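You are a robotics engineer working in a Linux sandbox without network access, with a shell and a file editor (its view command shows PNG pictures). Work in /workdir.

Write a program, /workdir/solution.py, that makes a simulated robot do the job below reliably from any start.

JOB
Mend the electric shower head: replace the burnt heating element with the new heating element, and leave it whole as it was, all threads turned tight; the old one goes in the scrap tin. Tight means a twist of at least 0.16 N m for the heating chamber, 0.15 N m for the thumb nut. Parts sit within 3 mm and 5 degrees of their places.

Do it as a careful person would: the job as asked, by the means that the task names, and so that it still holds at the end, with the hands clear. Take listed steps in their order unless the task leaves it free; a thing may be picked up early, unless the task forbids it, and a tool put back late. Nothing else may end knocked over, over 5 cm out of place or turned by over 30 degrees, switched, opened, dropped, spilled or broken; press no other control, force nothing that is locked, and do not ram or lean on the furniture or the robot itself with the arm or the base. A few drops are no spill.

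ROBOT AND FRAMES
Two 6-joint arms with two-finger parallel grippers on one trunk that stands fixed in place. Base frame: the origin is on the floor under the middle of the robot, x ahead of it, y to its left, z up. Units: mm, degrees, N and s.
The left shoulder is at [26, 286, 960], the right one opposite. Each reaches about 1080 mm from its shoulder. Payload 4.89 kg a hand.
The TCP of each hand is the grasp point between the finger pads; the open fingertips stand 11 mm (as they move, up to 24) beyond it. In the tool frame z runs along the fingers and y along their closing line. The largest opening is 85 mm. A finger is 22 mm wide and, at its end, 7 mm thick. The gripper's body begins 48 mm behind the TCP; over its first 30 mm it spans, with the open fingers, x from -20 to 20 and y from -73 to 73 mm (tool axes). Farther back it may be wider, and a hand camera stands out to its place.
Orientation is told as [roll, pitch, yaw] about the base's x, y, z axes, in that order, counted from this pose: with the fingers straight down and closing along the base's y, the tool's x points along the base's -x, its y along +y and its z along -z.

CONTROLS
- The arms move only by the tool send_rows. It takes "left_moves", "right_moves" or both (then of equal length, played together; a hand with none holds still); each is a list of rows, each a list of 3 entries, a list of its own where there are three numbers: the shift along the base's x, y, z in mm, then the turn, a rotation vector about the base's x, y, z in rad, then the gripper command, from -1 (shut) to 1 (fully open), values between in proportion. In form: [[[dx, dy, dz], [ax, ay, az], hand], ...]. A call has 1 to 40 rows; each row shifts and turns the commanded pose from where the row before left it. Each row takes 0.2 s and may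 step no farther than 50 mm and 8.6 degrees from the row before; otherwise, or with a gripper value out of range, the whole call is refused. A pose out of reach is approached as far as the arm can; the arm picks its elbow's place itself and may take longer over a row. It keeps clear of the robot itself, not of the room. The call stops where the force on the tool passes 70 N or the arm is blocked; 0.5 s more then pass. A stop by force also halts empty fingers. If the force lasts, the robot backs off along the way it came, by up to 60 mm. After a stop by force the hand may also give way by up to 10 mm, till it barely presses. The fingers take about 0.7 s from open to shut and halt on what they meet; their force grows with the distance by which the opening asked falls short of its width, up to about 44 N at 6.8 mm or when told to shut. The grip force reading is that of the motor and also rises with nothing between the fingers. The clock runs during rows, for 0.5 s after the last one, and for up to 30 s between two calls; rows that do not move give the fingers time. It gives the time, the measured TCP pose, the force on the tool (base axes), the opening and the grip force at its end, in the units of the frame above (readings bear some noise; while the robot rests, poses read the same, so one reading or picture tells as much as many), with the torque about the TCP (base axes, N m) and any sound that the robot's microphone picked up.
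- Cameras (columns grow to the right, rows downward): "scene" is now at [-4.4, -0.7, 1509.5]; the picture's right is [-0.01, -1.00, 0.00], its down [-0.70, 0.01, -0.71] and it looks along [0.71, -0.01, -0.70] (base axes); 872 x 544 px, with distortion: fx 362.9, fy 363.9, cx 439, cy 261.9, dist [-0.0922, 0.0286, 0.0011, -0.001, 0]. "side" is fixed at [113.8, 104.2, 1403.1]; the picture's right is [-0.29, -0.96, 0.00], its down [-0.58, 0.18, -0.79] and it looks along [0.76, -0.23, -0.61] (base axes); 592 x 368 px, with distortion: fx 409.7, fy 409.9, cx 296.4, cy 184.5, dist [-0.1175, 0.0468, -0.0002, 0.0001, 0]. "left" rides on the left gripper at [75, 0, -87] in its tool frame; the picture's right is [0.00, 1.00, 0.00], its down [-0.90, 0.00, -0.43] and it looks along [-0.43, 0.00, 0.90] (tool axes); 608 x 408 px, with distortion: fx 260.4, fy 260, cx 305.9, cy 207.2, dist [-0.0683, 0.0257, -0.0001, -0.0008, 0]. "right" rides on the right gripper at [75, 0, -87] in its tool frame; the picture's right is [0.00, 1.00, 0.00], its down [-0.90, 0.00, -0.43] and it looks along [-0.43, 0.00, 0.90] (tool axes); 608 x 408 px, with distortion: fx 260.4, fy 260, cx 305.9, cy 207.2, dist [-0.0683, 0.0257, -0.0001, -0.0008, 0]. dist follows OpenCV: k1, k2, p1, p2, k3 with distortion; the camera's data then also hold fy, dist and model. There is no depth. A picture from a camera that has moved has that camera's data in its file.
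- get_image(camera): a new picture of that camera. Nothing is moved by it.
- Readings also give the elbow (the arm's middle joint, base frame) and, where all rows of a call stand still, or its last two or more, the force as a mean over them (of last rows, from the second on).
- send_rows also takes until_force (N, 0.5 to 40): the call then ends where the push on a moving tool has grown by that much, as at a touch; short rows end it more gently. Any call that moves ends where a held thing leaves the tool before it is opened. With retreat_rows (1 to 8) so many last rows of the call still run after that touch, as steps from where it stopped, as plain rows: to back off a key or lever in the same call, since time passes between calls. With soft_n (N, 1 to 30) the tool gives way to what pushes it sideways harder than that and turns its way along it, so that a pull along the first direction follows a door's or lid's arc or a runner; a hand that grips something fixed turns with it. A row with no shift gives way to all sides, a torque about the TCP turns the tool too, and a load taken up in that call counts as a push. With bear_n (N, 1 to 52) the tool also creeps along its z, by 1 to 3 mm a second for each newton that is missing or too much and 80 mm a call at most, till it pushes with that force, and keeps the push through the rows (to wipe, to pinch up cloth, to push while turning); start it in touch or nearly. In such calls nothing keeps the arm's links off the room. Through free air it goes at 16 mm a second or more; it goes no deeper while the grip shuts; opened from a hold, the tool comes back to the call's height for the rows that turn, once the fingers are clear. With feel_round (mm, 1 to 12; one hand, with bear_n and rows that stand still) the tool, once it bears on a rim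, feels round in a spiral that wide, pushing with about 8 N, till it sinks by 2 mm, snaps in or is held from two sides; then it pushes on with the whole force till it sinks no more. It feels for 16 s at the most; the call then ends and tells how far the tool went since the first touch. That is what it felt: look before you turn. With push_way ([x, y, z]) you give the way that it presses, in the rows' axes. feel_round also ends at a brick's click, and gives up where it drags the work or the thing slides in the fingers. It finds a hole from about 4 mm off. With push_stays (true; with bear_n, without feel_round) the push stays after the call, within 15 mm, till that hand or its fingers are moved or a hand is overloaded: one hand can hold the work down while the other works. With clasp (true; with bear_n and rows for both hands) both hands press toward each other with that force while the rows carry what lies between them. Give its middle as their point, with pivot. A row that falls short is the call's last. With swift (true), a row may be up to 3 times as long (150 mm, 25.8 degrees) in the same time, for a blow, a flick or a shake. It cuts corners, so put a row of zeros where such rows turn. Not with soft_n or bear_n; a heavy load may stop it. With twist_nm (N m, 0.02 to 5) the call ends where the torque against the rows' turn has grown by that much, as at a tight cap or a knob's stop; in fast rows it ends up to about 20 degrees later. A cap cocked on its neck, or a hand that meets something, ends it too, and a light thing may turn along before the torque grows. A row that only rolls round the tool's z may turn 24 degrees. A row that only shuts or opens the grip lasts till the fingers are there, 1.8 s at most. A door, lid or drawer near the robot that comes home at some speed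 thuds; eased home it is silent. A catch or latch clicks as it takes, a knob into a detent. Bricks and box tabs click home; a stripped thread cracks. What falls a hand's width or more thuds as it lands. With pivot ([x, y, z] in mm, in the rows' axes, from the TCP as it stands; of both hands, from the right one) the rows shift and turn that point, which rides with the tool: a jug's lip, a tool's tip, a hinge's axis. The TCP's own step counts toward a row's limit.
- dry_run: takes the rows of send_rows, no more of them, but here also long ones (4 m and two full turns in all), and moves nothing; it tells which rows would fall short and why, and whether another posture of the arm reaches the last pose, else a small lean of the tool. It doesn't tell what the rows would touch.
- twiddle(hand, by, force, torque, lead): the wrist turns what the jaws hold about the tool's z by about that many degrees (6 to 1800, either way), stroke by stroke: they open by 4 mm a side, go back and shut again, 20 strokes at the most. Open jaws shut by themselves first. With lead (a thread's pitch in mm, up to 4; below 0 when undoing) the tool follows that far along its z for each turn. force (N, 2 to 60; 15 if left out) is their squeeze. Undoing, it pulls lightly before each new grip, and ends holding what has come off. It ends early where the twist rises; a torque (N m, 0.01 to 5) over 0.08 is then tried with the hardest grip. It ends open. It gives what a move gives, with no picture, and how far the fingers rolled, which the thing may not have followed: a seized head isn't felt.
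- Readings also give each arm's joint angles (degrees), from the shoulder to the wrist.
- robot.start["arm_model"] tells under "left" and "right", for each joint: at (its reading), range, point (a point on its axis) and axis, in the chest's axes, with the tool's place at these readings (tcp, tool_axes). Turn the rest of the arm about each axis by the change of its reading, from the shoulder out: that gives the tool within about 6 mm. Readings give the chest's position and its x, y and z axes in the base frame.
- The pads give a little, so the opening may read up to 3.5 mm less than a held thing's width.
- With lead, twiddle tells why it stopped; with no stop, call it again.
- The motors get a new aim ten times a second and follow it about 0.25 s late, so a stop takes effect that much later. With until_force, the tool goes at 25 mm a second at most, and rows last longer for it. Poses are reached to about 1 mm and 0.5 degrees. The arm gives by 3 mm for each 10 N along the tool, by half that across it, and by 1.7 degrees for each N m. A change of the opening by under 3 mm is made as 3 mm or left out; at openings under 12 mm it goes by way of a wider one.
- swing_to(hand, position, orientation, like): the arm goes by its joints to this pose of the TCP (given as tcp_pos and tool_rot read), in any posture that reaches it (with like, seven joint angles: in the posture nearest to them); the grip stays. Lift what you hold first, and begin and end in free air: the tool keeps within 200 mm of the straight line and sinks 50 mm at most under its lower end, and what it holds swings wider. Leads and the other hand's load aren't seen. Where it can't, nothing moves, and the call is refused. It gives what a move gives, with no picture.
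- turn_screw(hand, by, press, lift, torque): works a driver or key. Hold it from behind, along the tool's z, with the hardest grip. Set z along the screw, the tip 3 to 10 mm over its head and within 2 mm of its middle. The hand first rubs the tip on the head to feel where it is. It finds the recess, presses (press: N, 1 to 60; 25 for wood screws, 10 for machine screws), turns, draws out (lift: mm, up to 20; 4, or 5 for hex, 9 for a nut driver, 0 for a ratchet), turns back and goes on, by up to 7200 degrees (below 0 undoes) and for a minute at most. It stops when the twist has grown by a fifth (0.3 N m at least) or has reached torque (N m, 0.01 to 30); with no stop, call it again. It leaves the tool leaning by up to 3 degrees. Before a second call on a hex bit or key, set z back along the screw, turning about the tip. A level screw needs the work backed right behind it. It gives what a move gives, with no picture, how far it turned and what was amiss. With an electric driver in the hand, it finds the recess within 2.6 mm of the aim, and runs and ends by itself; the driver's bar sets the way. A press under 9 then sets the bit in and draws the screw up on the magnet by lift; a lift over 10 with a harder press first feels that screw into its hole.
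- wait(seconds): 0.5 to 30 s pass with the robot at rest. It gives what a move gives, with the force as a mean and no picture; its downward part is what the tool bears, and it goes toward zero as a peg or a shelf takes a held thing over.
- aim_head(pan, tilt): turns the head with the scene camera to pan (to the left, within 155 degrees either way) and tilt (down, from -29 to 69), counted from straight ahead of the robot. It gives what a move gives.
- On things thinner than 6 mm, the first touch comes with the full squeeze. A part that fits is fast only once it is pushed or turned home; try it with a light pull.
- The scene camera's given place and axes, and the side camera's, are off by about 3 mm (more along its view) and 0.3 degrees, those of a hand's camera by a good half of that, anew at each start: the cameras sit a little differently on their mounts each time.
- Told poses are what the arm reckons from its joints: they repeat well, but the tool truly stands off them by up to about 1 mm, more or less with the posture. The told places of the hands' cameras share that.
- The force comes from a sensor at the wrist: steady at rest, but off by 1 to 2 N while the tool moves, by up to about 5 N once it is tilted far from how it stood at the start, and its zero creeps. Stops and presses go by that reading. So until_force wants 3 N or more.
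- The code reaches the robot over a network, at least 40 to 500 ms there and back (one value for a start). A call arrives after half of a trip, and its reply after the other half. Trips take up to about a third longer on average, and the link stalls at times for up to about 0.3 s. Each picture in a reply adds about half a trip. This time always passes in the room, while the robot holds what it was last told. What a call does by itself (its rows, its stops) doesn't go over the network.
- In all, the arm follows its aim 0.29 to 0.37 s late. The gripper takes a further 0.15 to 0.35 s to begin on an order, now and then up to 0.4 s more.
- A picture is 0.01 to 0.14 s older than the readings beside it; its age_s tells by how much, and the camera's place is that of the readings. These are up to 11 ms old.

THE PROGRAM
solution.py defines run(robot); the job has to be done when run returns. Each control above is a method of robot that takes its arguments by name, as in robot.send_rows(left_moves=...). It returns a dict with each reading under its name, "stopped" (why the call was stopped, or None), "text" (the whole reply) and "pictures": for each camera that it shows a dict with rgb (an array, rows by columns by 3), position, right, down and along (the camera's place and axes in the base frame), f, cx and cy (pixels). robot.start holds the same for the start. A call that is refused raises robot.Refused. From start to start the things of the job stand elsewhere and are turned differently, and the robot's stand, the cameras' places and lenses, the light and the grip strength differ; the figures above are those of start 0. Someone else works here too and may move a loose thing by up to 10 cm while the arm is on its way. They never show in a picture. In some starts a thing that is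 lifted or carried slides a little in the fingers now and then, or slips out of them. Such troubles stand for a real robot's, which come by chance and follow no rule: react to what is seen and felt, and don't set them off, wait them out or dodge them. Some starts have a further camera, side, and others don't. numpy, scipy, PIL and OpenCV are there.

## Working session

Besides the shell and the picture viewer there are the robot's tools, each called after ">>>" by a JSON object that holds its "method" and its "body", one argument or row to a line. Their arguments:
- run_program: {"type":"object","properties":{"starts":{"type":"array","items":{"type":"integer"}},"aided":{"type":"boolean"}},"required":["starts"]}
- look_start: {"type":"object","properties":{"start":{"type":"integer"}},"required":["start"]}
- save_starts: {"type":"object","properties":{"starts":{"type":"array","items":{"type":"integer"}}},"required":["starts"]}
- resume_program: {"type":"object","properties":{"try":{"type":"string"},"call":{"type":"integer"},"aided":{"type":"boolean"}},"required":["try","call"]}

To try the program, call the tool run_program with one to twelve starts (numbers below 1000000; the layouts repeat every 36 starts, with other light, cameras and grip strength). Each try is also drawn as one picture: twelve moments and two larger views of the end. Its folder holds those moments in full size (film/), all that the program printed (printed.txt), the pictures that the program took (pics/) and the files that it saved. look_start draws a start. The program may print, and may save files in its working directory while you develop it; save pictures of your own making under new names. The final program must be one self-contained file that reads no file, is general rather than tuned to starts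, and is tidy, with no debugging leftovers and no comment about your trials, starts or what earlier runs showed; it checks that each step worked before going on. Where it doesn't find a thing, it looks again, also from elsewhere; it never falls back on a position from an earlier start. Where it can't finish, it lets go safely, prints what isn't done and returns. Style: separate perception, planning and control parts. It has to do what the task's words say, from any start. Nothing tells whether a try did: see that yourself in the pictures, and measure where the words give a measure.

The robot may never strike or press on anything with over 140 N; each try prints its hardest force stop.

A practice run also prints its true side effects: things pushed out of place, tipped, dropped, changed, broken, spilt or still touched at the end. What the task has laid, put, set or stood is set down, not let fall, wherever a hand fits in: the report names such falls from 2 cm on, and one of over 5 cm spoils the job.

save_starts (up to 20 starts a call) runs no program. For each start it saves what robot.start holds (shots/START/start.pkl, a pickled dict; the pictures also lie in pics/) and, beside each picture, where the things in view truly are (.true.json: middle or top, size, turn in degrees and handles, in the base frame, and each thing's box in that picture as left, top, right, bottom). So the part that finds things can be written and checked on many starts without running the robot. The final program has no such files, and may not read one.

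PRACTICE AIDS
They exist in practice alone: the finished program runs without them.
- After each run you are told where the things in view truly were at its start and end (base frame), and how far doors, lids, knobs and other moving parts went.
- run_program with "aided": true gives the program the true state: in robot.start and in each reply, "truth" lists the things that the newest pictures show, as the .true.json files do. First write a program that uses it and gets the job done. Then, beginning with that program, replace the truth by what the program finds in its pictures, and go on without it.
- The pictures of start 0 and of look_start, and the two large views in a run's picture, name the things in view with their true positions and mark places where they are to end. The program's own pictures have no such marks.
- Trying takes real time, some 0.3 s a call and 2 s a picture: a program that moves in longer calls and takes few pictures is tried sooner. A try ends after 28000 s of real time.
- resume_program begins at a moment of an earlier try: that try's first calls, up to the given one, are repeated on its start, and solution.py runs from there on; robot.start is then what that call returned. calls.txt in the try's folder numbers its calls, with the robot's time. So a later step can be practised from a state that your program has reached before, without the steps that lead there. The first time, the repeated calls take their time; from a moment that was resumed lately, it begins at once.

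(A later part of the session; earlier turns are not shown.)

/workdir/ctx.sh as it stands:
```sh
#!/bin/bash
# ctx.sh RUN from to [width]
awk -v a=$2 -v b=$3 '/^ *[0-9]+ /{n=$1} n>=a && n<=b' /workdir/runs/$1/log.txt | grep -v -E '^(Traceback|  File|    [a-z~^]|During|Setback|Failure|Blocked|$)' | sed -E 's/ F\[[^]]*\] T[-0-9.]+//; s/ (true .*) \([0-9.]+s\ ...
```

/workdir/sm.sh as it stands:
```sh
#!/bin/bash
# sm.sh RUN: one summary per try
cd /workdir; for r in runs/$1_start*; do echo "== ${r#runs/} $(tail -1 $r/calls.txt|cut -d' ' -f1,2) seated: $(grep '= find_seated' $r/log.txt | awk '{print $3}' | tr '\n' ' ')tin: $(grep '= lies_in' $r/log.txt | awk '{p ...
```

>>> {"method": "run_program", "body": {
  "starts": [410,417,428,398,431,403,412,416,421,426,427,429],
  "aided": true
}}

```text
start 410: the program ran to its end; ended at 850 s after 385 calls; force stops 0; side effects: none; picture: runs/026_start410/film.png
truly, at the start (base frame, mm): shower body middle [837.0, -203.0, 765.0], turned -11.0 degrees; spray face middle [854.0, -206.0, 814.0], turned -11.0 degrees; seal ring middle [854.0, -206.0, 842.0], turned -11.0 degrees; new heating element middle [671.0, 108.0, 775.0], turned -54.0 degrees; thumb nut middle [854.0, -206.0, 853.0], turned -11.0 degrees; scrap tin top [1070.0, -241.0, 744.0], turned -25.0 degrees; spares block middle [671.0, 108.0, 750.0], turned -54.0 degrees
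truly, at the end (base frame, mm): shower body middle [839.0, -200.0, 765.0], turned -11.0 degrees; spray face middle [854.0, -203.0, 814.0], turned -151.0 degrees; seal ring middle [855.0, -204.0, 842.0], turned -24.0 degrees; new heating element middle [855.0, -204.0, 780.0], turned -12.0 degrees; heating chamber middle [855.0, -204.0, 804.0], turned -61.0 degrees; thumb nut middle [855.0, -204.0, 853.0], turned 108.0 degrees; burnt heating element middle [1035.0, -222.0, 756.0], turned -35.0 degrees; scrap tin top [1070.0, -241.0, 744.0], turned -25.0 degrees; scrap tin middle [1070.0, -241.0, 756.0], turned -25.0 degrees; woven napkin middle [640.0, 460.0, 768.0], its own corners [[696.0, 475.0, 765.0], [598.0, 453.0, 740.0], [654.0, 377.0, 740.0], [738.0, 491.0, 740.0]], 23% lying open; leaflet middle [1067.0, 120.0, 873.0], turned -44.0 degrees; spares block middle [671.0, 108.0, 750.0], turned -54.0 degrees
[280] Setback: the spray face was not where it had been.

start 417: the program ran to its end; ended at 773 s after 378 calls; force stops 0; side effects: none; picture: runs/026_start417/film.png
truly, at the start (base frame, mm): shower body middle [810.0, -169.0, 765.0], turned -36.0 degrees; spray face middle [823.0, -179.0, 814.0], turned -36.0 degrees; seal ring middle [823.0, -179.0, 842.0], turned -36.0 degrees; new heating element middle [604.0, 173.0, 775.0], turned -42.0 degrees; thumb nut middle [823.0, -179.0, 853.0], turned -36.0 degrees; scrap tin top [1004.0, -174.0, 744.0], turned -38.0 degrees; spares block middle [604.0, 173.0, 750.0], turned -42.0 degrees
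truly, at the end (base frame, mm): shower body middle [809.0, -170.0, 765.0], turned -36.0 degrees; spray face middle [822.0, -179.0, 814.0], turned -41.0 degrees; seal ring middle [822.0, -179.0, 842.0], turned -43.0 degrees; new heating element middle [822.0, -179.0, 780.0], turned -35.0 degrees; heating chamber middle [822.0, -179.0, 804.0], turned 2.0 degrees; thumb nut middle [822.0, -179.0, 853.0], turned -11.0 degrees; burnt heating element middle [971.0, -157.0, 757.0], turned -34.0 degrees; scrap tin top [1004.0, -174.0, 744.0], turned -38.0 degrees; scrap tin middle [1004.0, -174.0, 756.0], turned -38.0 degrees; woven napkin middle [570.0, 531.0, 768.0], its own corners [[625.0, 546.0, 765.0], [527.0, 523.0, 740.0], [583.0, 448.0, 740.0], [668.0, 562.0, 740.0]], 23% lying open; spares block middle [604.0, 173.0, 750.0], turned -42.0 degrees; leaflet middle [975.0, 224.0, 873.0], turned -52.0 degrees

start 428: the program ran to its end; ended at 820 s after 394 calls; force stops 0; side effects: none; picture: runs/026_start428/film.png
truly, at the start (base frame, mm): shower body middle [702.0, -72.0, 765.0], turned 21.0 degrees; spray face middle [718.0, -66.0, 814.0], turned 21.0 degrees; seal ring middle [718.0, -66.0, 842.0], turned 21.0 degrees; new heating element middle [610.0, 106.0, 775.0], turned -60.0 degrees; thumb nut middle [718.0, -66.0, 853.0], turned 21.0 degrees; scrap tin top [1007.0, -222.0, 744.0], turned -72.0 degrees; spares block middle [610.0, 106.0, 750.0], turned -60.0 degrees; woven napkin middle [570.0, 460.0, 768.0], its own corners [[625.0, 475.0, 765.0], [527.0, 453.0, 740.0], [583.0, 377.0, 740.0], [668.0, 491.0, 740.0]], 23% lying open
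truly, at the end (base frame, mm): shower body middle [703.0, -71.0, 765.0], turned 21.0 degrees; spray face middle [718.0, -64.0, 814.0], turned 21.0 degrees; seal ring middle [741.0, -76.0, 831.0], turned 89.0 degrees; new heating element middle [718.0, -65.0, 780.0], turned -157.0 degrees; heating chamber middle [718.0, -65.0, 804.0], turned 103.0 degrees; thumb nut middle [718.0, -65.0, 853.0], turned -170.0 degrees; burnt heating element middle [986.0, -201.0, 757.0], turned -67.0 degrees; scrap tin top [1007.0, -223.0, 744.0], turned -72.0 degrees; spares block middle [610.0, 106.0, 750.0], turned -60.0 degrees; woven napkin middle [570.0, 460.0, 768.0], its own corners [[625.0, 475.0, 765.0], [527.0, 453.0, 740.0], [583.0, 377.0, 740.0], [668.0, 491.0, 740.0]], 23% lying open; leaflet middle [970.0, 134.0, 873.0], turned -57.0 degrees; scrap tin middle [1007.0, -223.0, 756.0], turned -72.0 degrees
[309] Setback: the seal ring was not down on its seat.

start 398: the program ran to its end; ended at 843 s after 385 calls; force stops 0; side effects: none; picture: runs/026_start398/film.png
truly, at the start (base frame, mm): shower body middle [835.0, -119.0, 765.0], turned -113.0 degrees; spray face middle [828.0, -134.0, 814.0], turned -113.0 degrees; seal ring middle [828.0, -134.0, 842.0], turned -113.0 degrees; new heating element middle [655.0, 90.0, 775.0], turned -64.0 degrees; thumb nut middle [828.0, -134.0, 853.0], turned -113.0 degrees; scrap tin top [1018.0, -255.0, 744.0], turned -67.0 degrees; spares block middle [655.0, 90.0, 750.0], turned -64.0 degrees; woven napkin middle [605.0, 425.0, 768.0], its own corners [[661.0, 440.0, 765.0], [562.0, 417.0, 740.0], [618.0, 342.0, 740.0], [703.0, 456.0, 740.0]], 23% lying open
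truly, at the end (base frame, mm): shower body middle [817.0, -118.0, 765.0], turned -113.0 degrees; spray face middle [812.0, -133.0, 814.0], turned -125.0 degrees; seal ring middle [811.0, -134.0, 842.0], turned -130.0 degrees; new heating element middle [811.0, -133.0, 780.0], turned -112.0 degrees; heating chamber middle [811.0, -133.0, 804.0], turned 15.0 degrees; thumb nut middle [811.0, -133.0, 853.0], turned 107.0 degrees; burnt heating element middle [1010.0, -267.0, 757.0], turned 100.0 degrees; scrap tin top [1018.0, -255.0, 744.0], turned -67.0 degrees; scrap tin middle [1018.0, -255.0, 756.0], turned -67.0 degrees; leaflet middle [1005.0, 100.0, 873.0], turned -50.0 degrees; spares block middle [655.0, 90.0, 750.0], turned -64.0 degrees; woven napkin middle [605.0, 425.0, 768.0], its own corners [[661.0, 440.0, 765.0], [562.0, 417.0, 740.0], [618.0, 342.0, 740.0], [703.0, 456.0, 740.0]], 23% lying open

start 431: the program ran to its end; ended at 762 s after 384 calls; force stops 0; side effects: none; picture: runs/026_start431/film.png
truly, at the start (base frame, mm): shower body middle [767.0, -216.0, 765.0], turned -102.0 degrees; spray face middle [764.0, -232.0, 814.0], turned -102.0 degrees; seal ring middle [764.0, -232.0, 842.0], turned -102.0 degrees; new heating element middle [647.0, 29.0, 775.0], turned -19.0 degrees; thumb nut middle [764.0, -232.0, 853.0], turned -102.0 degrees; scrap tin top [1024.0, -343.0, 744.0], turned -48.0 degrees; spares block middle [647.0, 29.0, 750.0], turned -19.0 degrees
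truly, at the end (base frame, mm): shower body middle [763.0, -215.0, 765.0], turned -102.0 degrees; spray face middle [760.0, -231.0, 814.0], turned -35.0 degrees; seal ring middle [759.0, -231.0, 842.0], turned -117.0 degrees; new heating element middle [759.0, -231.0, 780.0], turned -101.0 degrees; heating chamber middle [759.0, -231.0, 804.0], turned -152.0 degrees; thumb nut middle [759.0, -231.0, 853.0], turned 176.0 degrees; burnt heating element middle [993.0, -312.0, 756.0], turned 132.0 degrees; scrap tin top [1024.0, -344.0, 744.0], turned -48.0 degrees; woven napkin middle [605.0, 354.0, 768.0], its own corners [[661.0, 369.0, 765.0], [562.0, 347.0, 740.0], [618.0, 271.0, 740.0], [703.0, 385.0, 740.0]], 23% lying open; spares block middle [647.0, 29.0, 750.0], turned -20.0 degrees; scrap tin middle [1024.0, -344.0, 756.0], turned -48.0 degrees; leaflet middle [1015.0, 40.0, 873.0], turned -54.0 degrees
[279] Setback: the spray face was not where it had been.

start 403: the program ran to its end; ended at 931 s after 385 calls; force stops 0; side effects: none; picture: runs/026_start403/film.png
truly, at the start (base frame, mm): shower body middle [841.0, -91.0, 765.0], turned -37.0 degrees; spray face middle [855.0, -101.0, 814.0], turned -37.0 degrees; seal ring middle [855.0, -101.0, 842.0], turned -37.0 degrees; new heating element middle [633.0, 120.0, 775.0], turned -43.0 degrees; thumb nut middle [855.0, -101.0, 853.0], turned -37.0 degrees; scrap tin top [1020.0, -236.0, 744.0], turned -61.0 degrees; spares block middle [633.0, 120.0, 750.0], turned -43.0 degrees; woven napkin middle [570.0, 460.0, 768.0], its own corners [[625.0, 475.0, 765.0], [527.0, 453.0, 740.0], [583.0, 377.0, 740.0], [668.0, 491.0, 740.0]], 23% lying open
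truly, at the end (base frame, mm): shower body middle [840.0, -93.0, 765.0], turned -38.0 degrees; spray face middle [853.0, -104.0, 814.0], turned -47.0 degrees; seal ring middle [853.0, -103.0, 842.0], turned 94.0 degrees; new heating element middle [853.0, -103.0, 780.0], turned -39.0 degrees; heating chamber middle [853.0, -103.0, 804.0], turned -5.0 degrees; thumb nut middle [853.0, -103.0, 853.0], turned 82.0 degrees; burnt heating element middle [1036.0, -269.0, 757.0], turned -60.0 degrees; scrap tin top [1020.0, -236.0, 744.0], turned -61.0 degrees; leaflet middle [983.0, 113.0, 873.0], turned -43.0 degrees; scrap tin middle [1020.0, -236.0, 756.0], turned -61.0 degrees; woven napkin middle [570.0, 460.0, 768.0], its own corners [[625.0, 475.0, 765.0], [527.0, 453.0, 740.0], [583.0, 377.0, 740.0], [668.0, 491.0, 740.0]], 23% lying open; spares block middle [633.0, 120.0, 750.0], turned -43.0 degrees
[292] Setback: the seal ring was not where it had been.

start 412: the program ran to its end; ended at 816 s after 372 calls; force stops 0; side effects: none; picture: runs/026_start412/film.png
truly, at the start (base frame, mm): shower body middle [605.0, -501.0, 765.0], turned -86.0 degrees; spray face middle [606.0, -518.0, 814.0], turned -86.0 degrees; seal ring middle [606.0, -518.0, 842.0], turned -86.0 degrees; new heating element middle [547.0, -252.0, 775.0], turned -85.0 degrees; thumb nut middle [606.0, -518.0, 853.0], turned -86.0 degrees; scrap tin top [601.0, -761.0, 744.0], turned -83.0 degrees; spares block middle [547.0, -252.0, 750.0], turned -85.0 degrees
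truly, at the end (base frame, mm): shower body middle [604.0, -501.0, 765.0], turned -87.0 degrees; spray face middle [605.0, -518.0, 814.0], turned -98.0 degrees; seal ring middle [606.0, -518.0, 842.0], turned -98.0 degrees; new heating element middle [605.0, -518.0, 780.0], turned -87.0 degrees; heating chamber middle [605.0, -518.0, 804.0], turned -45.0 degrees; thumb nut middle [605.0, -518.0, 853.0], turned 43.0 degrees; scrap tin top [601.0, -761.0, 744.0], turned -83.0 degrees; leaflet middle [841.0, -490.0, 873.0], turned -75.0 degrees; scrap tin middle [601.0, -761.0, 756.0], turned -83.0 degrees; spares block middle [547.0, -253.0, 750.0], turned -85.0 degrees

start 416: the program ran to its end; ended at 784 s after 396 calls; force stops 0; side effects: none; picture: runs/026_start416/film.png
truly, at the start (base frame, mm): shower body middle [809.0, 12.0, 765.0], turned 4.0 degrees; spray face middle [825.0, 13.0, 814.0], turned 4.0 degrees; seal ring middle [825.0, 13.0, 842.0], turned 4.0 degrees; new heating element middle [637.0, 167.0, 775.0], turned -49.0 degrees; thumb nut middle [825.0, 13.0, 853.0], turned 4.0 degrees; scrap tin top [1033.0, -208.0, 744.0], turned -39.0 degrees; spares block middle [637.0, 167.0, 750.0], turned -49.0 degrees; woven napkin middle [605.0, 496.0, 768.0], its own corners [[661.0, 510.0, 765.0], [562.0, 488.0, 740.0], [618.0, 413.0, 740.0], [703.0, 526.0, 740.0]], 23% lying open; leaflet middle [1035.0, 159.0, 873.0], turned -48.0 degrees
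truly, at the end (base frame, mm): shower body middle [808.0, 13.0, 765.0], turned 4.0 degrees; spray face middle [825.0, 14.0, 814.0], turned -8.0 degrees; seal ring middle [825.0, 14.0, 842.0], turned -11.0 degrees; new heating element middle [825.0, 14.0, 780.0], turned 4.0 degrees; heating chamber middle [825.0, 14.0, 804.0], turned -21.0 degrees; thumb nut middle [825.0, 14.0, 853.0], turned 124.0 degrees; burnt heating element middle [1008.0, -175.0, 756.0], turned 132.0 degrees; scrap tin top [1033.0, -209.0, 744.0], turned -39.0 degrees; leaflet middle [1035.0, 159.0, 873.0], turned -48.0 degrees; spares block middle [637.0, 167.0, 750.0], turned -49.0 degrees; woven napkin middle [605.0, 496.0, 768.0], its own corners [[661.0, 510.0, 765.0], [562.0, 488.0, 740.0], [618.0, 413.0, 740.0], [703.0, 526.0, 740.0]], 23% lying open; scrap tin middle [1033.0, -209.0, 756.0], turned -39.0 degrees

start 421: the program ran to its end; ended at 961 s after 429 calls; force stops 0; side effects: none; picture: runs/026_start421/film.png
truly, at the start (base frame, mm): shower body middle [831.0, -59.0, 765.0], turned -24.0 degrees; spray face middle [846.0, -65.0, 814.0], turned -24.0 degrees; seal ring middle [846.0, -65.0, 842.0], turned -24.0 degrees; new heating element middle [609.0, 121.0, 775.0], turned -64.0 degrees; thumb nut middle [846.0, -65.0, 853.0], turned -24.0 degrees; scrap tin top [1013.0, -226.0, 744.0], turned -81.0 degrees; spares block middle [609.0, 121.0, 750.0], turned -64.0 degrees; woven napkin middle [570.0, 460.0, 768.0], its own corners [[625.0, 475.0, 765.0], [527.0, 453.0, 740.0], [583.0, 377.0, 740.0], [668.0, 491.0, 740.0]], 23% lying open; leaflet middle [990.0, 124.0, 873.0], turned -32.0 degrees
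truly, at the end (base frame, mm): shower body middle [830.0, -60.0, 765.0], turned -25.0 degrees; spray face middle [845.0, -66.0, 814.0], turned -36.0 degrees; seal ring middle [846.0, -66.0, 842.0], turned -30.0 degrees; new heating element middle [845.0, -67.0, 780.0], turned -22.0 degrees; heating chamber middle [845.0, -67.0, 804.0], turned -147.0 degrees; thumb nut middle [845.0, -67.0, 853.0], turned 124.0 degrees; burnt heating element middle [1014.0, -254.0, 757.0], turned -78.0 degrees; scrap tin top [1012.0, -226.0, 744.0], turned -81.0 degrees; leaflet middle [990.0, 124.0, 873.0], turned -32.0 degrees; scrap tin middle [1012.0, -226.0, 756.0], turned -81.0 degrees; woven napkin middle [570.0, 460.0, 768.0], its own corners [[625.0, 475.0, 765.0], [527.0, 453.0, 740.0], [583.0, 377.0, 740.0], [668.0, 491.0, 740.0]], 23% lying open; spares block middle [609.0, 121.0, 750.0], turned -64.0 degrees
[121] Setback: what the right hand held has slipped out.
[134] Setback: what the right hand held has slipped out.
[252] Setback: what the right hand held has slipped out.

start 426: the program ran to its end; ended at 788 s after 385 calls; force stops 0; side effects: none; picture: runs/026_start426/film.png
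truly, at the start (base frame, mm): shower body middle [808.0, -61.0, 765.0], turned -73.0 degrees; spray face middle [813.0, -77.0, 814.0], turned -73.0 degrees; seal ring middle [813.0, -77.0, 842.0], turned -73.0 degrees; new heating element middle [624.0, 128.0, 775.0], turned -47.0 degrees; thumb nut middle [813.0, -77.0, 853.0], turned -73.0 degrees; scrap tin top [995.0, -234.0, 744.0], turned -34.0 degrees; spares block middle [624.0, 128.0, 750.0], turned -47.0 degrees
truly, at the end (base frame, mm): shower body middle [807.0, -61.0, 765.0], turned -73.0 degrees; spray face middle [812.0, -77.0, 814.0], turned -82.0 degrees; seal ring middle [812.0, -76.0, 842.0], turned -88.0 degrees; new heating element middle [811.0, -76.0, 780.0], turned -72.0 degrees; heating chamber middle [811.0, -76.0, 804.0], turned -24.0 degrees; thumb nut middle [811.0, -76.0, 853.0], turned 53.0 degrees; burnt heating element middle [1030.0, -262.0, 756.0], turned -33.0 degrees; scrap tin top [995.0, -234.0, 744.0], turned -34.0 degrees; leaflet middle [997.0, 134.0, 873.0], turned -51.0 degrees; scrap tin middle [995.0, -234.0, 756.0], turned -34.0 degrees; woven napkin middle [570.0, 460.0, 768.0], its own corners [[625.0, 475.0, 765.0], [527.0, 453.0, 740.0], [583.0, 377.0, 740.0], [668.0, 491.0, 740.0]], 23% lying open; spares block middle [624.0, 128.0, 750.0], turned -47.0 degrees
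[267] Setback: the sieve disc was not where it had been.

start 427: the program ran to its end; ended at 958 s after 387 calls; force stops 0; side effects: none; picture: runs/026_start427/film.png
truly, at the start (base frame, mm): shower body middle [852.0, -167.0, 765.0], turned -29.0 degrees; spray face middle [867.0, -175.0, 814.0], turned -29.0 degrees; new heating element middle [653.0, 3.0, 775.0], turned -35.0 degrees; thumb nut middle [867.0, -175.0, 853.0], turned -29.0 degrees; scrap tin top [1034.0, -317.0, 744.0], turned -13.0 degrees; spares block middle [653.0, 3.0, 750.0], turned -35.0 degrees; woven napkin middle [605.0, 354.0, 768.0], its own corners [[661.0, 369.0, 765.0], [562.0, 347.0, 740.0], [618.0, 271.0, 740.0], [703.0, 385.0, 740.0]], 23% lying open
truly, at the end (base frame, mm): shower body middle [852.0, -167.0, 765.0], turned -29.0 degrees; spray face middle [867.0, -175.0, 814.0], turned -35.0 degrees; seal ring middle [866.0, -175.0, 842.0], turned -32.0 degrees; new heating element middle [867.0, -175.0, 780.0], turned -27.0 degrees; heating chamber middle [867.0, -175.0, 804.0], turned -116.0 degrees; thumb nut middle [867.0, -175.0, 853.0], turned -159.0 degrees; burnt heating element middle [990.0, -314.0, 756.0], turned -15.0 degrees; scrap tin top [1034.0, -318.0, 744.0], turned -13.0 degrees; leaflet middle [1011.0, 37.0, 873.0], turned -57.0 degrees; scrap tin middle [1034.0, -318.0, 756.0], turned -13.0 degrees; spares block middle [653.0, 2.0, 750.0], turned -35.0 degrees; woven napkin middle [605.0, 354.0, 768.0], its own corners [[661.0, 369.0, 765.0], [562.0, 347.0, 740.0], [618.0, 271.0, 740.0], [703.0, 385.0, 740.0]], 23% lying open

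start 429: the program ran to its end; ended at 751 s after 378 calls; force stops 0; side effects: none; picture: runs/026_start429/film.png
truly, at the start (base frame, mm): shower body middle [782.0, -92.0, 765.0], turned 8.0 degrees; spray face middle [798.0, -90.0, 814.0], turned 8.0 degrees; seal ring middle [798.0, -90.0, 842.0], turned 8.0 degrees; new heating element middle [590.0, 192.0, 775.0], turned -54.0 degrees; thumb nut middle [798.0, -90.0, 853.0], turned 8.0 degrees; scrap tin top [1021.0, -158.0, 744.0], turned -53.0 degrees; spares block middle [590.0, 192.0, 750.0], turned -54.0 degrees
truly, at the end (base frame, mm): shower body middle [782.0, -93.0, 765.0], turned 7.0 degrees; spray face middle [798.0, -91.0, 814.0], turned -1.0 degrees; seal ring middle [798.0, -92.0, 842.0], turned -8.0 degrees; new heating element middle [798.0, -91.0, 780.0], turned 9.0 degrees; heating chamber middle [798.0, -91.0, 804.0], turned 11.0 degrees; thumb nut middle [798.0, -91.0, 853.0], turned 141.0 degrees; burnt heating element middle [1009.0, -137.0, 757.0], turned -65.0 degrees; scrap tin top [1020.0, -159.0, 744.0], turned -53.0 degrees; scrap tin middle [1020.0, -159.0, 756.0], turned -53.0 degrees; woven napkin middle [570.0, 531.0, 768.0], its own corners [[625.0, 546.0, 765.0], [527.0, 523.0, 740.0], [583.0, 448.0, 740.0], [668.0, 562.0, 740.0]], 23% lying open; leaflet middle [1001.0, 205.0, 873.0], turned -48.0 degrees; spares block middle [590.0, 192.0, 750.0], turned -54.0 degrees
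```

```bash
cd /workdir; ./sm.sh 026; ./ctx.sh runs/026_start428 296 345 260
```

```text
== 026_start398 385 843.1 seated: -0.3 -0.0 0.6 -0.0 -1.2 None tin: T None: seat, wind 2 pecks 6 nut T0.29 n13; chamber T0.26 n4;  pop,snap, 0say 0stop
== 026_start403 385 931.1 seated: 0.4 -0.2 1.1 0.1 0.3 -0.1 tin: T None: near, wind 0 pecks 8 nut T0.29 n12; chamber T0.27 n4;  pop,snap, 1say 0stop
== 026_start410 385 849.8 seated: 1.4 -0.1 0.9 0.5 -1.7 1.1 tin: T None: near, wind 3 pecks 6 nut T0.23 n13; chamber T0.24 n4;  pop,snap, 1say 0stop
== 026_start412 372 815.5 seated: 0.5 -0.3 0.2 -0.0 -0.6 -0.4 tin: T None:  wind 0 pecks 6 nut T0.26 n12; chamber T0.27 n4;  pop,snap, 0say 0stop
== 026_start416 396 783.6 seated: 0.6 0.1 0.7 0.5 0.1 0.6 tin: T None:  wind 0 pecks 12 nut T0.30 n13; chamber T0.30 n4;  pop,snap, 0say 0stop
== 026_start417 378 772.8 seated: 0.5 -0.4 1.4 0.5 -1.7 -0.8 tin: T None:  wind 3 pecks 7 nut T0.25 n6; chamber T0.31 n5;  pop,snap, 0say 0stop
== 026_start421 429 960.6 seated: 1.0 -2.1 1.5 0.4 -2.1 0.9 tin: T None:  wind 2 pecks 11 nut T0.23 n10; chamber T0.27 n5;  pop,snap, 3say 3stop
== 026_start426 385 788.3 seated: 0.4 0.6 2.2 0.3 -0.0 -0.5 tin: T None: near, wind 0 pecks 7 nut T0.23 n9; chamber T0.28 n6;  pop,snap, 1say 0stop
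== 026_start427 387 957.5 seated: 0.6 -0.3 0.9 0.1 -0.9 0.1 tin: T None:  wind 3 pecks 7 nut T0.29 n7; chamber T0.29 n5;  pop,snap, 0say 0stop
== 026_start428 394 819.9 seated: 0.2 -0.0 1.4 0.7 8.0 None 0.1 tin: T None: seat, wind 8 pecks 8 nut T0.28 n6; chamber T0.28 n3;  pop,snap, 1say 0stop
== 026_start429 378 750.7 seated: 0.8 -1.3 1.4 0.7 0.9 0.3 tin: T None:  wind 2 pecks 6 nut T0.25 n12; chamber T0.28 n4;  pop,snap, 0say 0stop
== 026_start431 384 762.5 seated: -0.3 0.8 0.6 0.5 0.7 -1.0 tin: T None: near, wind 2 pecks 6 nut T0.26 n13; chamber T0.28 n4;  pop,snap, 1say 0stopawk: fatal: cannot open file `/workdir/runs/runs/026_start428/log.txt' for reading: No such file or directory
```

```bash
cd /workdir; cat src/30_see.py src/33_shape.py
```

```text
# ======================================================================================
# Perception
# ======================================================================================

FAINT_EDGE = 0.014      # change of colour for each pixel that grain and noise stay under


def ramp(values, low, high):
    """0 at low and 1 at high, whichever of them is the larger."""
    return np.clip((values - low) / (high - low), 0.0, 1.0)


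class View:
    """One picture with its camera, its colours and the pixels that the robot itself hides."""

    def __init__(self, picture, arms, hand=None):
        """arms maps each hand to (pose, opening, ball centres, ball radii); hand is the one it rides on."""
        self.rgb = np.asarray(picture["rgb"], np.float32) / 255
        self.focal = np.array([picture["f"], picture.get("fy", picture["f"])])
        self.middle = np.array([picture["cx"], picture["cy"]])
        self.dist = np.array(picture.get("dist", np.zeros(5)), float)
        self.told_position = np.array(picture["position"], float)
        self.told_axes = np.array([picture["right"], picture["down"], picture["along"]], float).T
        self.position, self.axes = self.told_position, self.told_axes
        self.arms, self.hand = arms, hand
        self.tool = arms[hand][0] if hand else None
        self.in_the_way = ()
        self._maps = {}

    def correct(self, mount):
        """Apply the error of the camera's mount: a shift and a rotation vector in the tool's axes."""
        self.position = self.told_position + self.tool.axes @ mount[:3]
        self.axes = Rotation.from_rotvec(self.tool.axes @ mount[3:]).as_matrix() @ self.told_axes
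        return self

    def _masked_anew(self, **changes):
        view = copy(self)
        vars(view).update(changes, _maps={name: image for name, image in self._maps.items() if name != "clear"})
        return view

    def close_up(self):
        """The view of what the hand holds, which the other arm does not hide."""
        return self._masked_anew(arms={self.hand: self.arms[self.hand]})

    def past(self, grasp):
        """The view of what lies beyond a held part."""
        pose = grasp.pose(self.tool)
        return self._masked_anew(in_the_way=[pose.point(np.concatenate([ring(radius + 1, low), ring(radius + 1, high)]))
                                             for radius, low, high in grasp.part.steps])

    def between(self, posts):
        """The view of what is not behind some upright cylinders (x, y, radius, top)."""
        return self._masked_anew(in_the_way=[np.concatenate([ring(radius + 2, TABLE_Z), ring(radius + 2, top)]) + (x, y, 0)
                                             for x, y, radius, top in posts])

    def pixel_size(self, point):
        return float(np.linalg.norm(point - self.position) / self.focal[0])

    def in_picture(self, point, margin):
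        """Whether a point is in the field of view, or within some mm of it."""
        return bool(np.all(np.abs(self.project(point) - self.middle) < self.middle + margin / self.pixel_size(point)))

    def project(self, points):
        """Pixels of points; those far outside the field of view come out far outside the picture."""
        local = (np.asarray(points, float) - self.position) @ self.axes
        depth = np.maximum(local[..., 2], 1e-3)
        x, y = local[..., 0] / depth, local[..., 1] / depth
        r2 = np.minimum(x * x + y * y, 3.0)
        k1, k2, p1, p2, k3 = self.dist
        gain = 1 + r2 * (k1 + r2 * (k2 + r2 * k3))
        x, y = np.clip(x, -9, 9), np.clip(y, -9, 9)
        bent = np.stack([x * gain + 2 * p1 * x * y + p2 * (r2 + 2 * x * x),
                         y * gain + p1 * (r2 + 2 * y * y) + 2 * p2 * x * y], -1)
        return bent * self.focal + self.middle

    def rays(self, pixels):
        matrix = np.array([[self.focal[0], 0, self.middle[0]], [0, self.focal[1], self.middle[1]], [0, 0, 1]])
        flat = cv2.undistortPointsIter(np.asarray(pixels, float).reshape(-1, 1, 2), matrix, self.dist,
                                       None, None, (3, 30, 1e-7)).reshape(-1, 2)
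        return np.column_stack([flat, np.ones(len(flat))]) @ self.axes.T

    def on_level(self, pixels, z):
        """Where the rays of these pixels meet the level z."""
        rays = self.rays(pixels)
        return self.position + rays * ((z - self.position[2]) / rays[:, 2:])

    @staticmethod
    def read(image, pixels):
        """Values of an image between its pixels; zero outside it."""
        shape = pixels.shape[:-1]
        flat = pixels.reshape(-1, 2).astype(np.float32)
        flat = np.concatenate([flat, np.zeros((1024 - len(flat) % 1024, 2), np.float32)]).reshape(-1, 1024, 2)
        values = cv2.remap(image, flat, None, cv2.INTER_LINEAR, borderMode=cv2.BORDER_CONSTANT)
        return values.reshape((-1,) + image.shape[2:])[:int(np.prod(shape))].reshape(shape + image.shape[2:])

    def map(self, name):
        """An image that tells for each pixel how far it is 'clear' of the robot or of some colour, or its 'slant'."""
        if name not in self._maps:
            self._maps.update({"clear": self._clear, "slant": self._slant}.get(name, self._colours)())
        return self._maps[name]

    def _slant(self):
        """The way in which the colour changes, as a vector of twice the angle that is short where it is faint."""
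        smooth = cv2.GaussianBlur(np.sqrt(self.rgb + 0.02), (0, 0), 0.7)
        dx, dy = (cv2.Sobel(smooth, -1, *order, scale=1 / 8) for order in ((1, 0), (0, 1)))
        xx, yy, xy = (cv2.GaussianBlur((a * b).sum(2), (0, 0), 0.8) for a, b in ((dx, dx), (dy, dy), (dx, dy)))
        return dict(slant=np.dstack([xx - yy, 2 * xy]) / (xx + yy + FAINT_EDGE ** 2)[..., None])

    def edges_near(self, pixels, normals, reach):
        """Along each normal, the offset of the sharpest change of colour within reach, and how plain it is."""
        offsets = np.arange(-reach - 1.0, reach + 1.01, 0.25)
        across = pixels[:, None] + normals[:, None] * offsets[:, None]
        along = normals[:, None, ::-1] * (1, -1)
        colours = np.mean([self.read(self.rgb, across + along * side) for side in (-1.0, 0.0, 1.0)], 0)
        change = np.linalg.norm(ndimage.gaussian_filter1d(colours, 2.2, axis=1, order=1, mode="nearest"), axis=2) * 4
        peaks = (change[:, 1:-1] > change[:, :-2]) & (change[:, 1:-1] >= change[:, 2:]) & (np.abs(offsets[1:-1]) <= reach)
        best = np.argmax(peaks * change[:, 1:-1] * np.exp(-(offsets[1:-1] / reach) ** 2), 1)
        rows = np.arange(len(best))
        before, top, after = (change[rows, best + step] for step in range(3))
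        between = 0.125 * (after - before) / np.maximum(2 * top - before - after, 1e-9)
        plain = peaks[rows, best] * ramp(top, FAINT_EDGE, 4 * FAINT_EDGE) * (self.read(self.map("clear"), pixels) > 0.99)
        return offsets[best + 1] + np.clip(between, -0.25, 0.25), plain

    def _colours(self):
        hue, sat, val = cv2.split(cv2.cvtColor(cv2.GaussianBlur(self.rgb, (0, 0), 0.7), cv2.COLOR_RGB2HSV))
        hue = wrap(hue - 90) + 90

        def hues(low, high, soft):
            return ramp(hue, low - soft, low) * ramp(hue, high + soft, high)

        # Cameras differ in their colour cast, so wood is told by the tint that most of the tan pixels have.
        # Where it is overexposed, it turns pale and yellow.
        tan = hues(24.5, 46, 3) * ramp(sat, 0.18, 0.27) * ramp(sat, 0.74, 0.64) * self.map("clear") > 0.5
        wood_hue, wood_sat = (np.median(hue[tan]), np.median(sat[tan])) if tan.mean() > 0.05 else (31.0, 0.45)
        tint = sat / wood_sat / (1 - 0.5 * ramp(val, 0.94, 1.0))
        maps = dict(
            wood=hues(min(wood_hue - 6, 26), 61, 3) * ramp(tint, 0.58, 0.72) * ramp(sat, 0.76, 0.66) * ramp(val, 0.15, 0.28),
            floor=hues(13, 22, 3) * ramp(sat, 0.55, 0.68),
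            red=hues(-12, 10, 5) * ramp(sat, 0.30, 0.48) * ramp(val, 0.06, 0.14))
        return {name: image.astype(np.float32) for name, image in maps.items()}

    def _clear(self):
        clear = np.ones(self.rgb.shape[:2], np.uint8)
        solids = list(self.in_the_way)
        for hand, (pose, opening, centres, radii) in self.arms.items():
            if hand == self.hand:
                solids += [pose.point(corners) for corners in gripper_solids(opening)]
            else:
                solids += [self._outline(centre, radius + 3) for centre, radius in zip(centres, radii)]
        for points in solids:
            points = points[(points - self.position) @ self.axes[:, 2] > 5]
            if len(points) > 2:
                cv2.fillConvexPoly(clear, cv2.convexHull(np.round(self.project(points)).astype(np.int32)), 0)
        return dict(clear=cv2.erode(clear, np.ones((5, 5)), borderValue=0).astype(np.float32))

    def _outline(self, centre, radius):
        sight = centre - self.position
        across = np.linalg.svd(sight[None])[2][1:]
        return centre + ring(radius * 1.08, 0, 12)[:, :2] @ across


def gripper_solids(opening):
    """Corners (tool frame) of convex pieces that cover the gripper as its own camera sees it."""
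    half, tip = opening / 2, finger_reach(opening)

    def plate(outline, x=11.0):
        return np.array([(x, y, z) for y, z in outline], float)

    pad = [(y, z) for y in (half, half + 7.5) for z in (tip - 3, tip - 38)]
    heel = [(half + 6, tip - 11), (half + 11.5, tip - 13), (half + 15, tip - 45), (half, tip - 45)]
    links = [(half - 1, tip - 42), (half + 32, tip - 44), (half + 34, tip - 52), (max(63, half + 34), -62), (min(half - 2, 16), -62)]
    fingers = [np.concatenate([plate(pad), plate(pad, -9.0)]), plate(heel), plate(links)]
    return [plate(product((-30, 30), (-52, -66)))] + [piece * (1, side, 1) for piece in fingers for side in (1, -1)]


@dataclass(frozen=True, eq=False)
class Turned:
    """A round piece. Its profile of (radius, height) goes up the outside and inward over the top."""
    profile: tuple
    place: Pose = Pose(np.zeros(3), np.eye(3))

    def lifted(self, height):
        return Turned(self.profile, self.place.raised(height))

    def strokes(self, eye):
        """Short pieces (n by 2 by 3) of the rims and outlines that show from there."""
        profile, eye = np.array(self.profile, float), self.place.local(eye)
        runs = np.diff(profile, axis=0)
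        normals = runs[:, ::-1] * (1, -1) / np.linalg.norm(runs, axis=1, keepdims=True)
        toward, far, strokes = np.arctan2(eye[1], eye[0]), np.hypot(*eye[:2]), []

        def spot(radius, z, angle):
            return np.stack(np.broadcast_arrays(radius * np.cos(toward + angle), radius * np.sin(toward + angle), z), -1)

        for (radius, z), below, above in zip(profile[1:], normals, normals[1:]):
            angles = np.linspace(0, 2 * np.pi, int(14 + 1.6 * radius), endpoint=False)
            lower, upper = (n[0] * (far * np.cos(angles) - radius) + n[1] * (eye[2] - z) > 0 for n in (below, above))
            convex = below[0] * above[1] > below[1] * above[0]
            shown = convex & ((lower != upper) | (lower & upper & (below @ above < 0.6)))
            strokes.append(spot(radius, z, angles[shown, None] + (-0.02, 0.02)))
        for start, run, normal in zip(profile, runs, normals):
            cosine = (start[0] - normal[1] * (eye[2] - start[1]) / max(normal[0], 1e-6)) / max(far, 1e-6)
            count = int(np.linalg.norm(run) / 4)
            if normal[0] > 0.3 and abs(cosine) < 1 and count:
                points = start + run * ((np.arange(count)[:, None, None] + [[0.45], [0.55]]) / count)
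                strokes += [spot(points[..., 0], points[..., 1], side * np.arccos(cosine)) for side in (-1, 1)]
        return self.place.point(np.concatenate(strokes))

    def hides(self, points, eye):
        """Which of some points lie behind this piece."""
        points, eye = self.place.local(points), self.place.local(eye)
        hidden = np.zeros(len(points), bool)
        for start, end in zip(self.profile, self.profile[1:]):
            for radius, z in np.linspace(start, end, 2 + int((end[1] - start[1]) / 5)) if end[1] > start[1] else ():
                share = (z - points[:, 2]) / (eye[2] - points[:, 2])
                crossing = points[:, :2] + share[:, None] * (eye[:2] - points[:, :2])
                hidden |= (share > 1e-3) & (share < 1) & (np.linalg.norm(crossing, axis=1) < radius - 0.4)
        return hidden


@dataclass(frozen=True, eq=False)
class Oblong:
    """A level rectangular edge without its corners. With a depth, the lower edges of its near sides show too."""
    length: float
    width: float
    z: float
    corner: float = 1.5
    depth: float = 0.0

    def strokes(self, eye):
        strokes = []
        for axis, side in product((0, 1), (-1, 1)):
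            aside, half = np.roll((self.length / 2, self.width / 2), axis)
            heights = [self.z] + [self.z - self.depth] * bool(self.depth and side * eye[axis] > aside + 0.1 * eye[2])
            for z, along in product(heights, np.linspace(self.corner - half, half - self.corner, int(3 + half / 3))):
                strokes.append([(*np.roll((side * aside, along + step), axis), z) for step in (-0.2, 0.2)])
        return np.array(strokes)

    def hides(self, points, eye):
        return np.zeros(len(points), bool)


@dataclass(frozen=True, eq=False)
class Shape:
    """How a thing looks: its pieces, the hindmost first, and pieces in front of them whose edges do not count."""
    pieces: tuple
    screens: tuple = ()
    period: float = 0.0     # the turn after which it looks the same again, unless it is round

    def strokes(self, view, pose):
        """Short pieces of the edges that a view shows of the thing in a pose, in the thing's own frame."""
        eye, strokes = pose.local(view.position), np.zeros((0, 2, 3))
        for piece in self.pieces + self.screens:
            if piece not in self.screens:
                strokes = np.concatenate([strokes, piece.strokes(eye)])
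            strokes = strokes[~piece.hides(strokes.mean(1), eye)]
        return strokes


def drum(radius, low, high, hole=0.0):
    return Turned(((0, low), (radius, low), (radius, high), (hole, high)) + (((hole, high - 3),) if hole else ()))


def on_its_side(part):
    wall = [(radius - 0.2, z) for radius, low, high in part.steps for z in (low, high)]
    return Shape((Turned(((0, 0), *wall, (0, part.height)), part.on_its_side),), period=360)


PIPE = Turned(((PIPE_RADIUS, PIPE_START), (PIPE_RADIUS, PIPE_END), (0, PIPE_END)), Pose(UP * PIPE_HEIGHT, turn(LEFTWARD, 90)))
BODY_WALL = ((0, 0), (44, 0), (49.7, 12), (50.3, 26), (50.3, BODY_HEIGHT))
FACE_WALL = ((48.8, 18), (47.1, 35.6), (0, 35.6))
FACE_HUB = drum(14.3, 36, 47.8, 4.7)
ELEMENT = (drum(12.1, 9, 41), drum(12.15, 41, 53))
SHAPES = {
    NUT: Shape((drum(13.05, 0, 14, 4.5),)),
    SEAL: Shape((drum(11.4, 0, 8, 4.8),)),
    FACE: Shape((Turned(((0, 0), (50.2, 0)) + FACE_WALL), FACE_HUB)),
    SIEVE: Shape((drum(32, 0, 2.6), drum(11, 2.6, 14, 4.8))),
    CHAMBER: Shape((drum(23.9, 0, 58), drum(3.8, 58, 103.5))),
    OLD: Shape(ELEMENT), NEW: Shape(ELEMENT)}
SEATED_SHAPES = {**SHAPES, FACE: Shape((Turned(FACE_WALL), FACE_HUB))}
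LYING_SHAPES = {part: on_its_side(part) for part in (CHAMBER, OLD, NEW)}
SPARE = Shape(tuple(piece.lifted(ELEMENT_IN_BLOCK) for piece in ELEMENT))
BLOCK = Shape((Oblong(BLOCK_SIDE, BLOCK_SIDE, BLOCK_BASE), Oblong(BLOCK_STEP, BLOCK_STEP, BLOCK_TOP)) + SPARE.pieces, period=90)
SLOT = Shape((Oblong(15.5, 9.3, BLOCK_TOP),), period=180)
TIN = Shape((Oblong(TIN_LENGTH - 1, TIN_WIDTH - 1, TIN_RIM, corner=12, depth=TIN_RIM - 1),), period=180)


def part_shape(part, lying):
    return (LYING_SHAPES if lying else SHAPES)[part]


def head_shape(fitted):
    """The shower head, without its pipe, with some of its parts on it."""
    def on_seat(part, count=None):
        return tuple(piece.lifted(part.seat) for piece in SHAPES[part].pieces[:count] if part in fitted)

    if FACE in fitted:
        wall = BODY_WALL + tuple((radius, z + FACE.seat) for radius, z in FACE_WALL)
        pieces = (Turned(wall), FACE_HUB.lifted(FACE.seat)) + on_seat(SEAL) + on_seat(NUT)
    else:
        pieces = (Turned(BODY_WALL + ((46.8, BODY_HEIGHT), (46.8, BODY_HEIGHT - 5))),)
        if CHAMBER in fitted:
            pieces += on_seat(CHAMBER, 1) + on_seat(SIEVE)
        else:
            pieces += (drum(19.5, RING_TOP - 12, RING_TOP, 15.5),) + on_seat(OLD) + on_seat(NEW)
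    if CHAMBER in fitted and NUT not in fitted:
        pieces += (drum(3.8, max([SIEVE.seat] + [part.seat + part.height for part in fitted if part is not CHAMBER]), STUD_TOP - 0.5),)
    return Shape(pieces)
```

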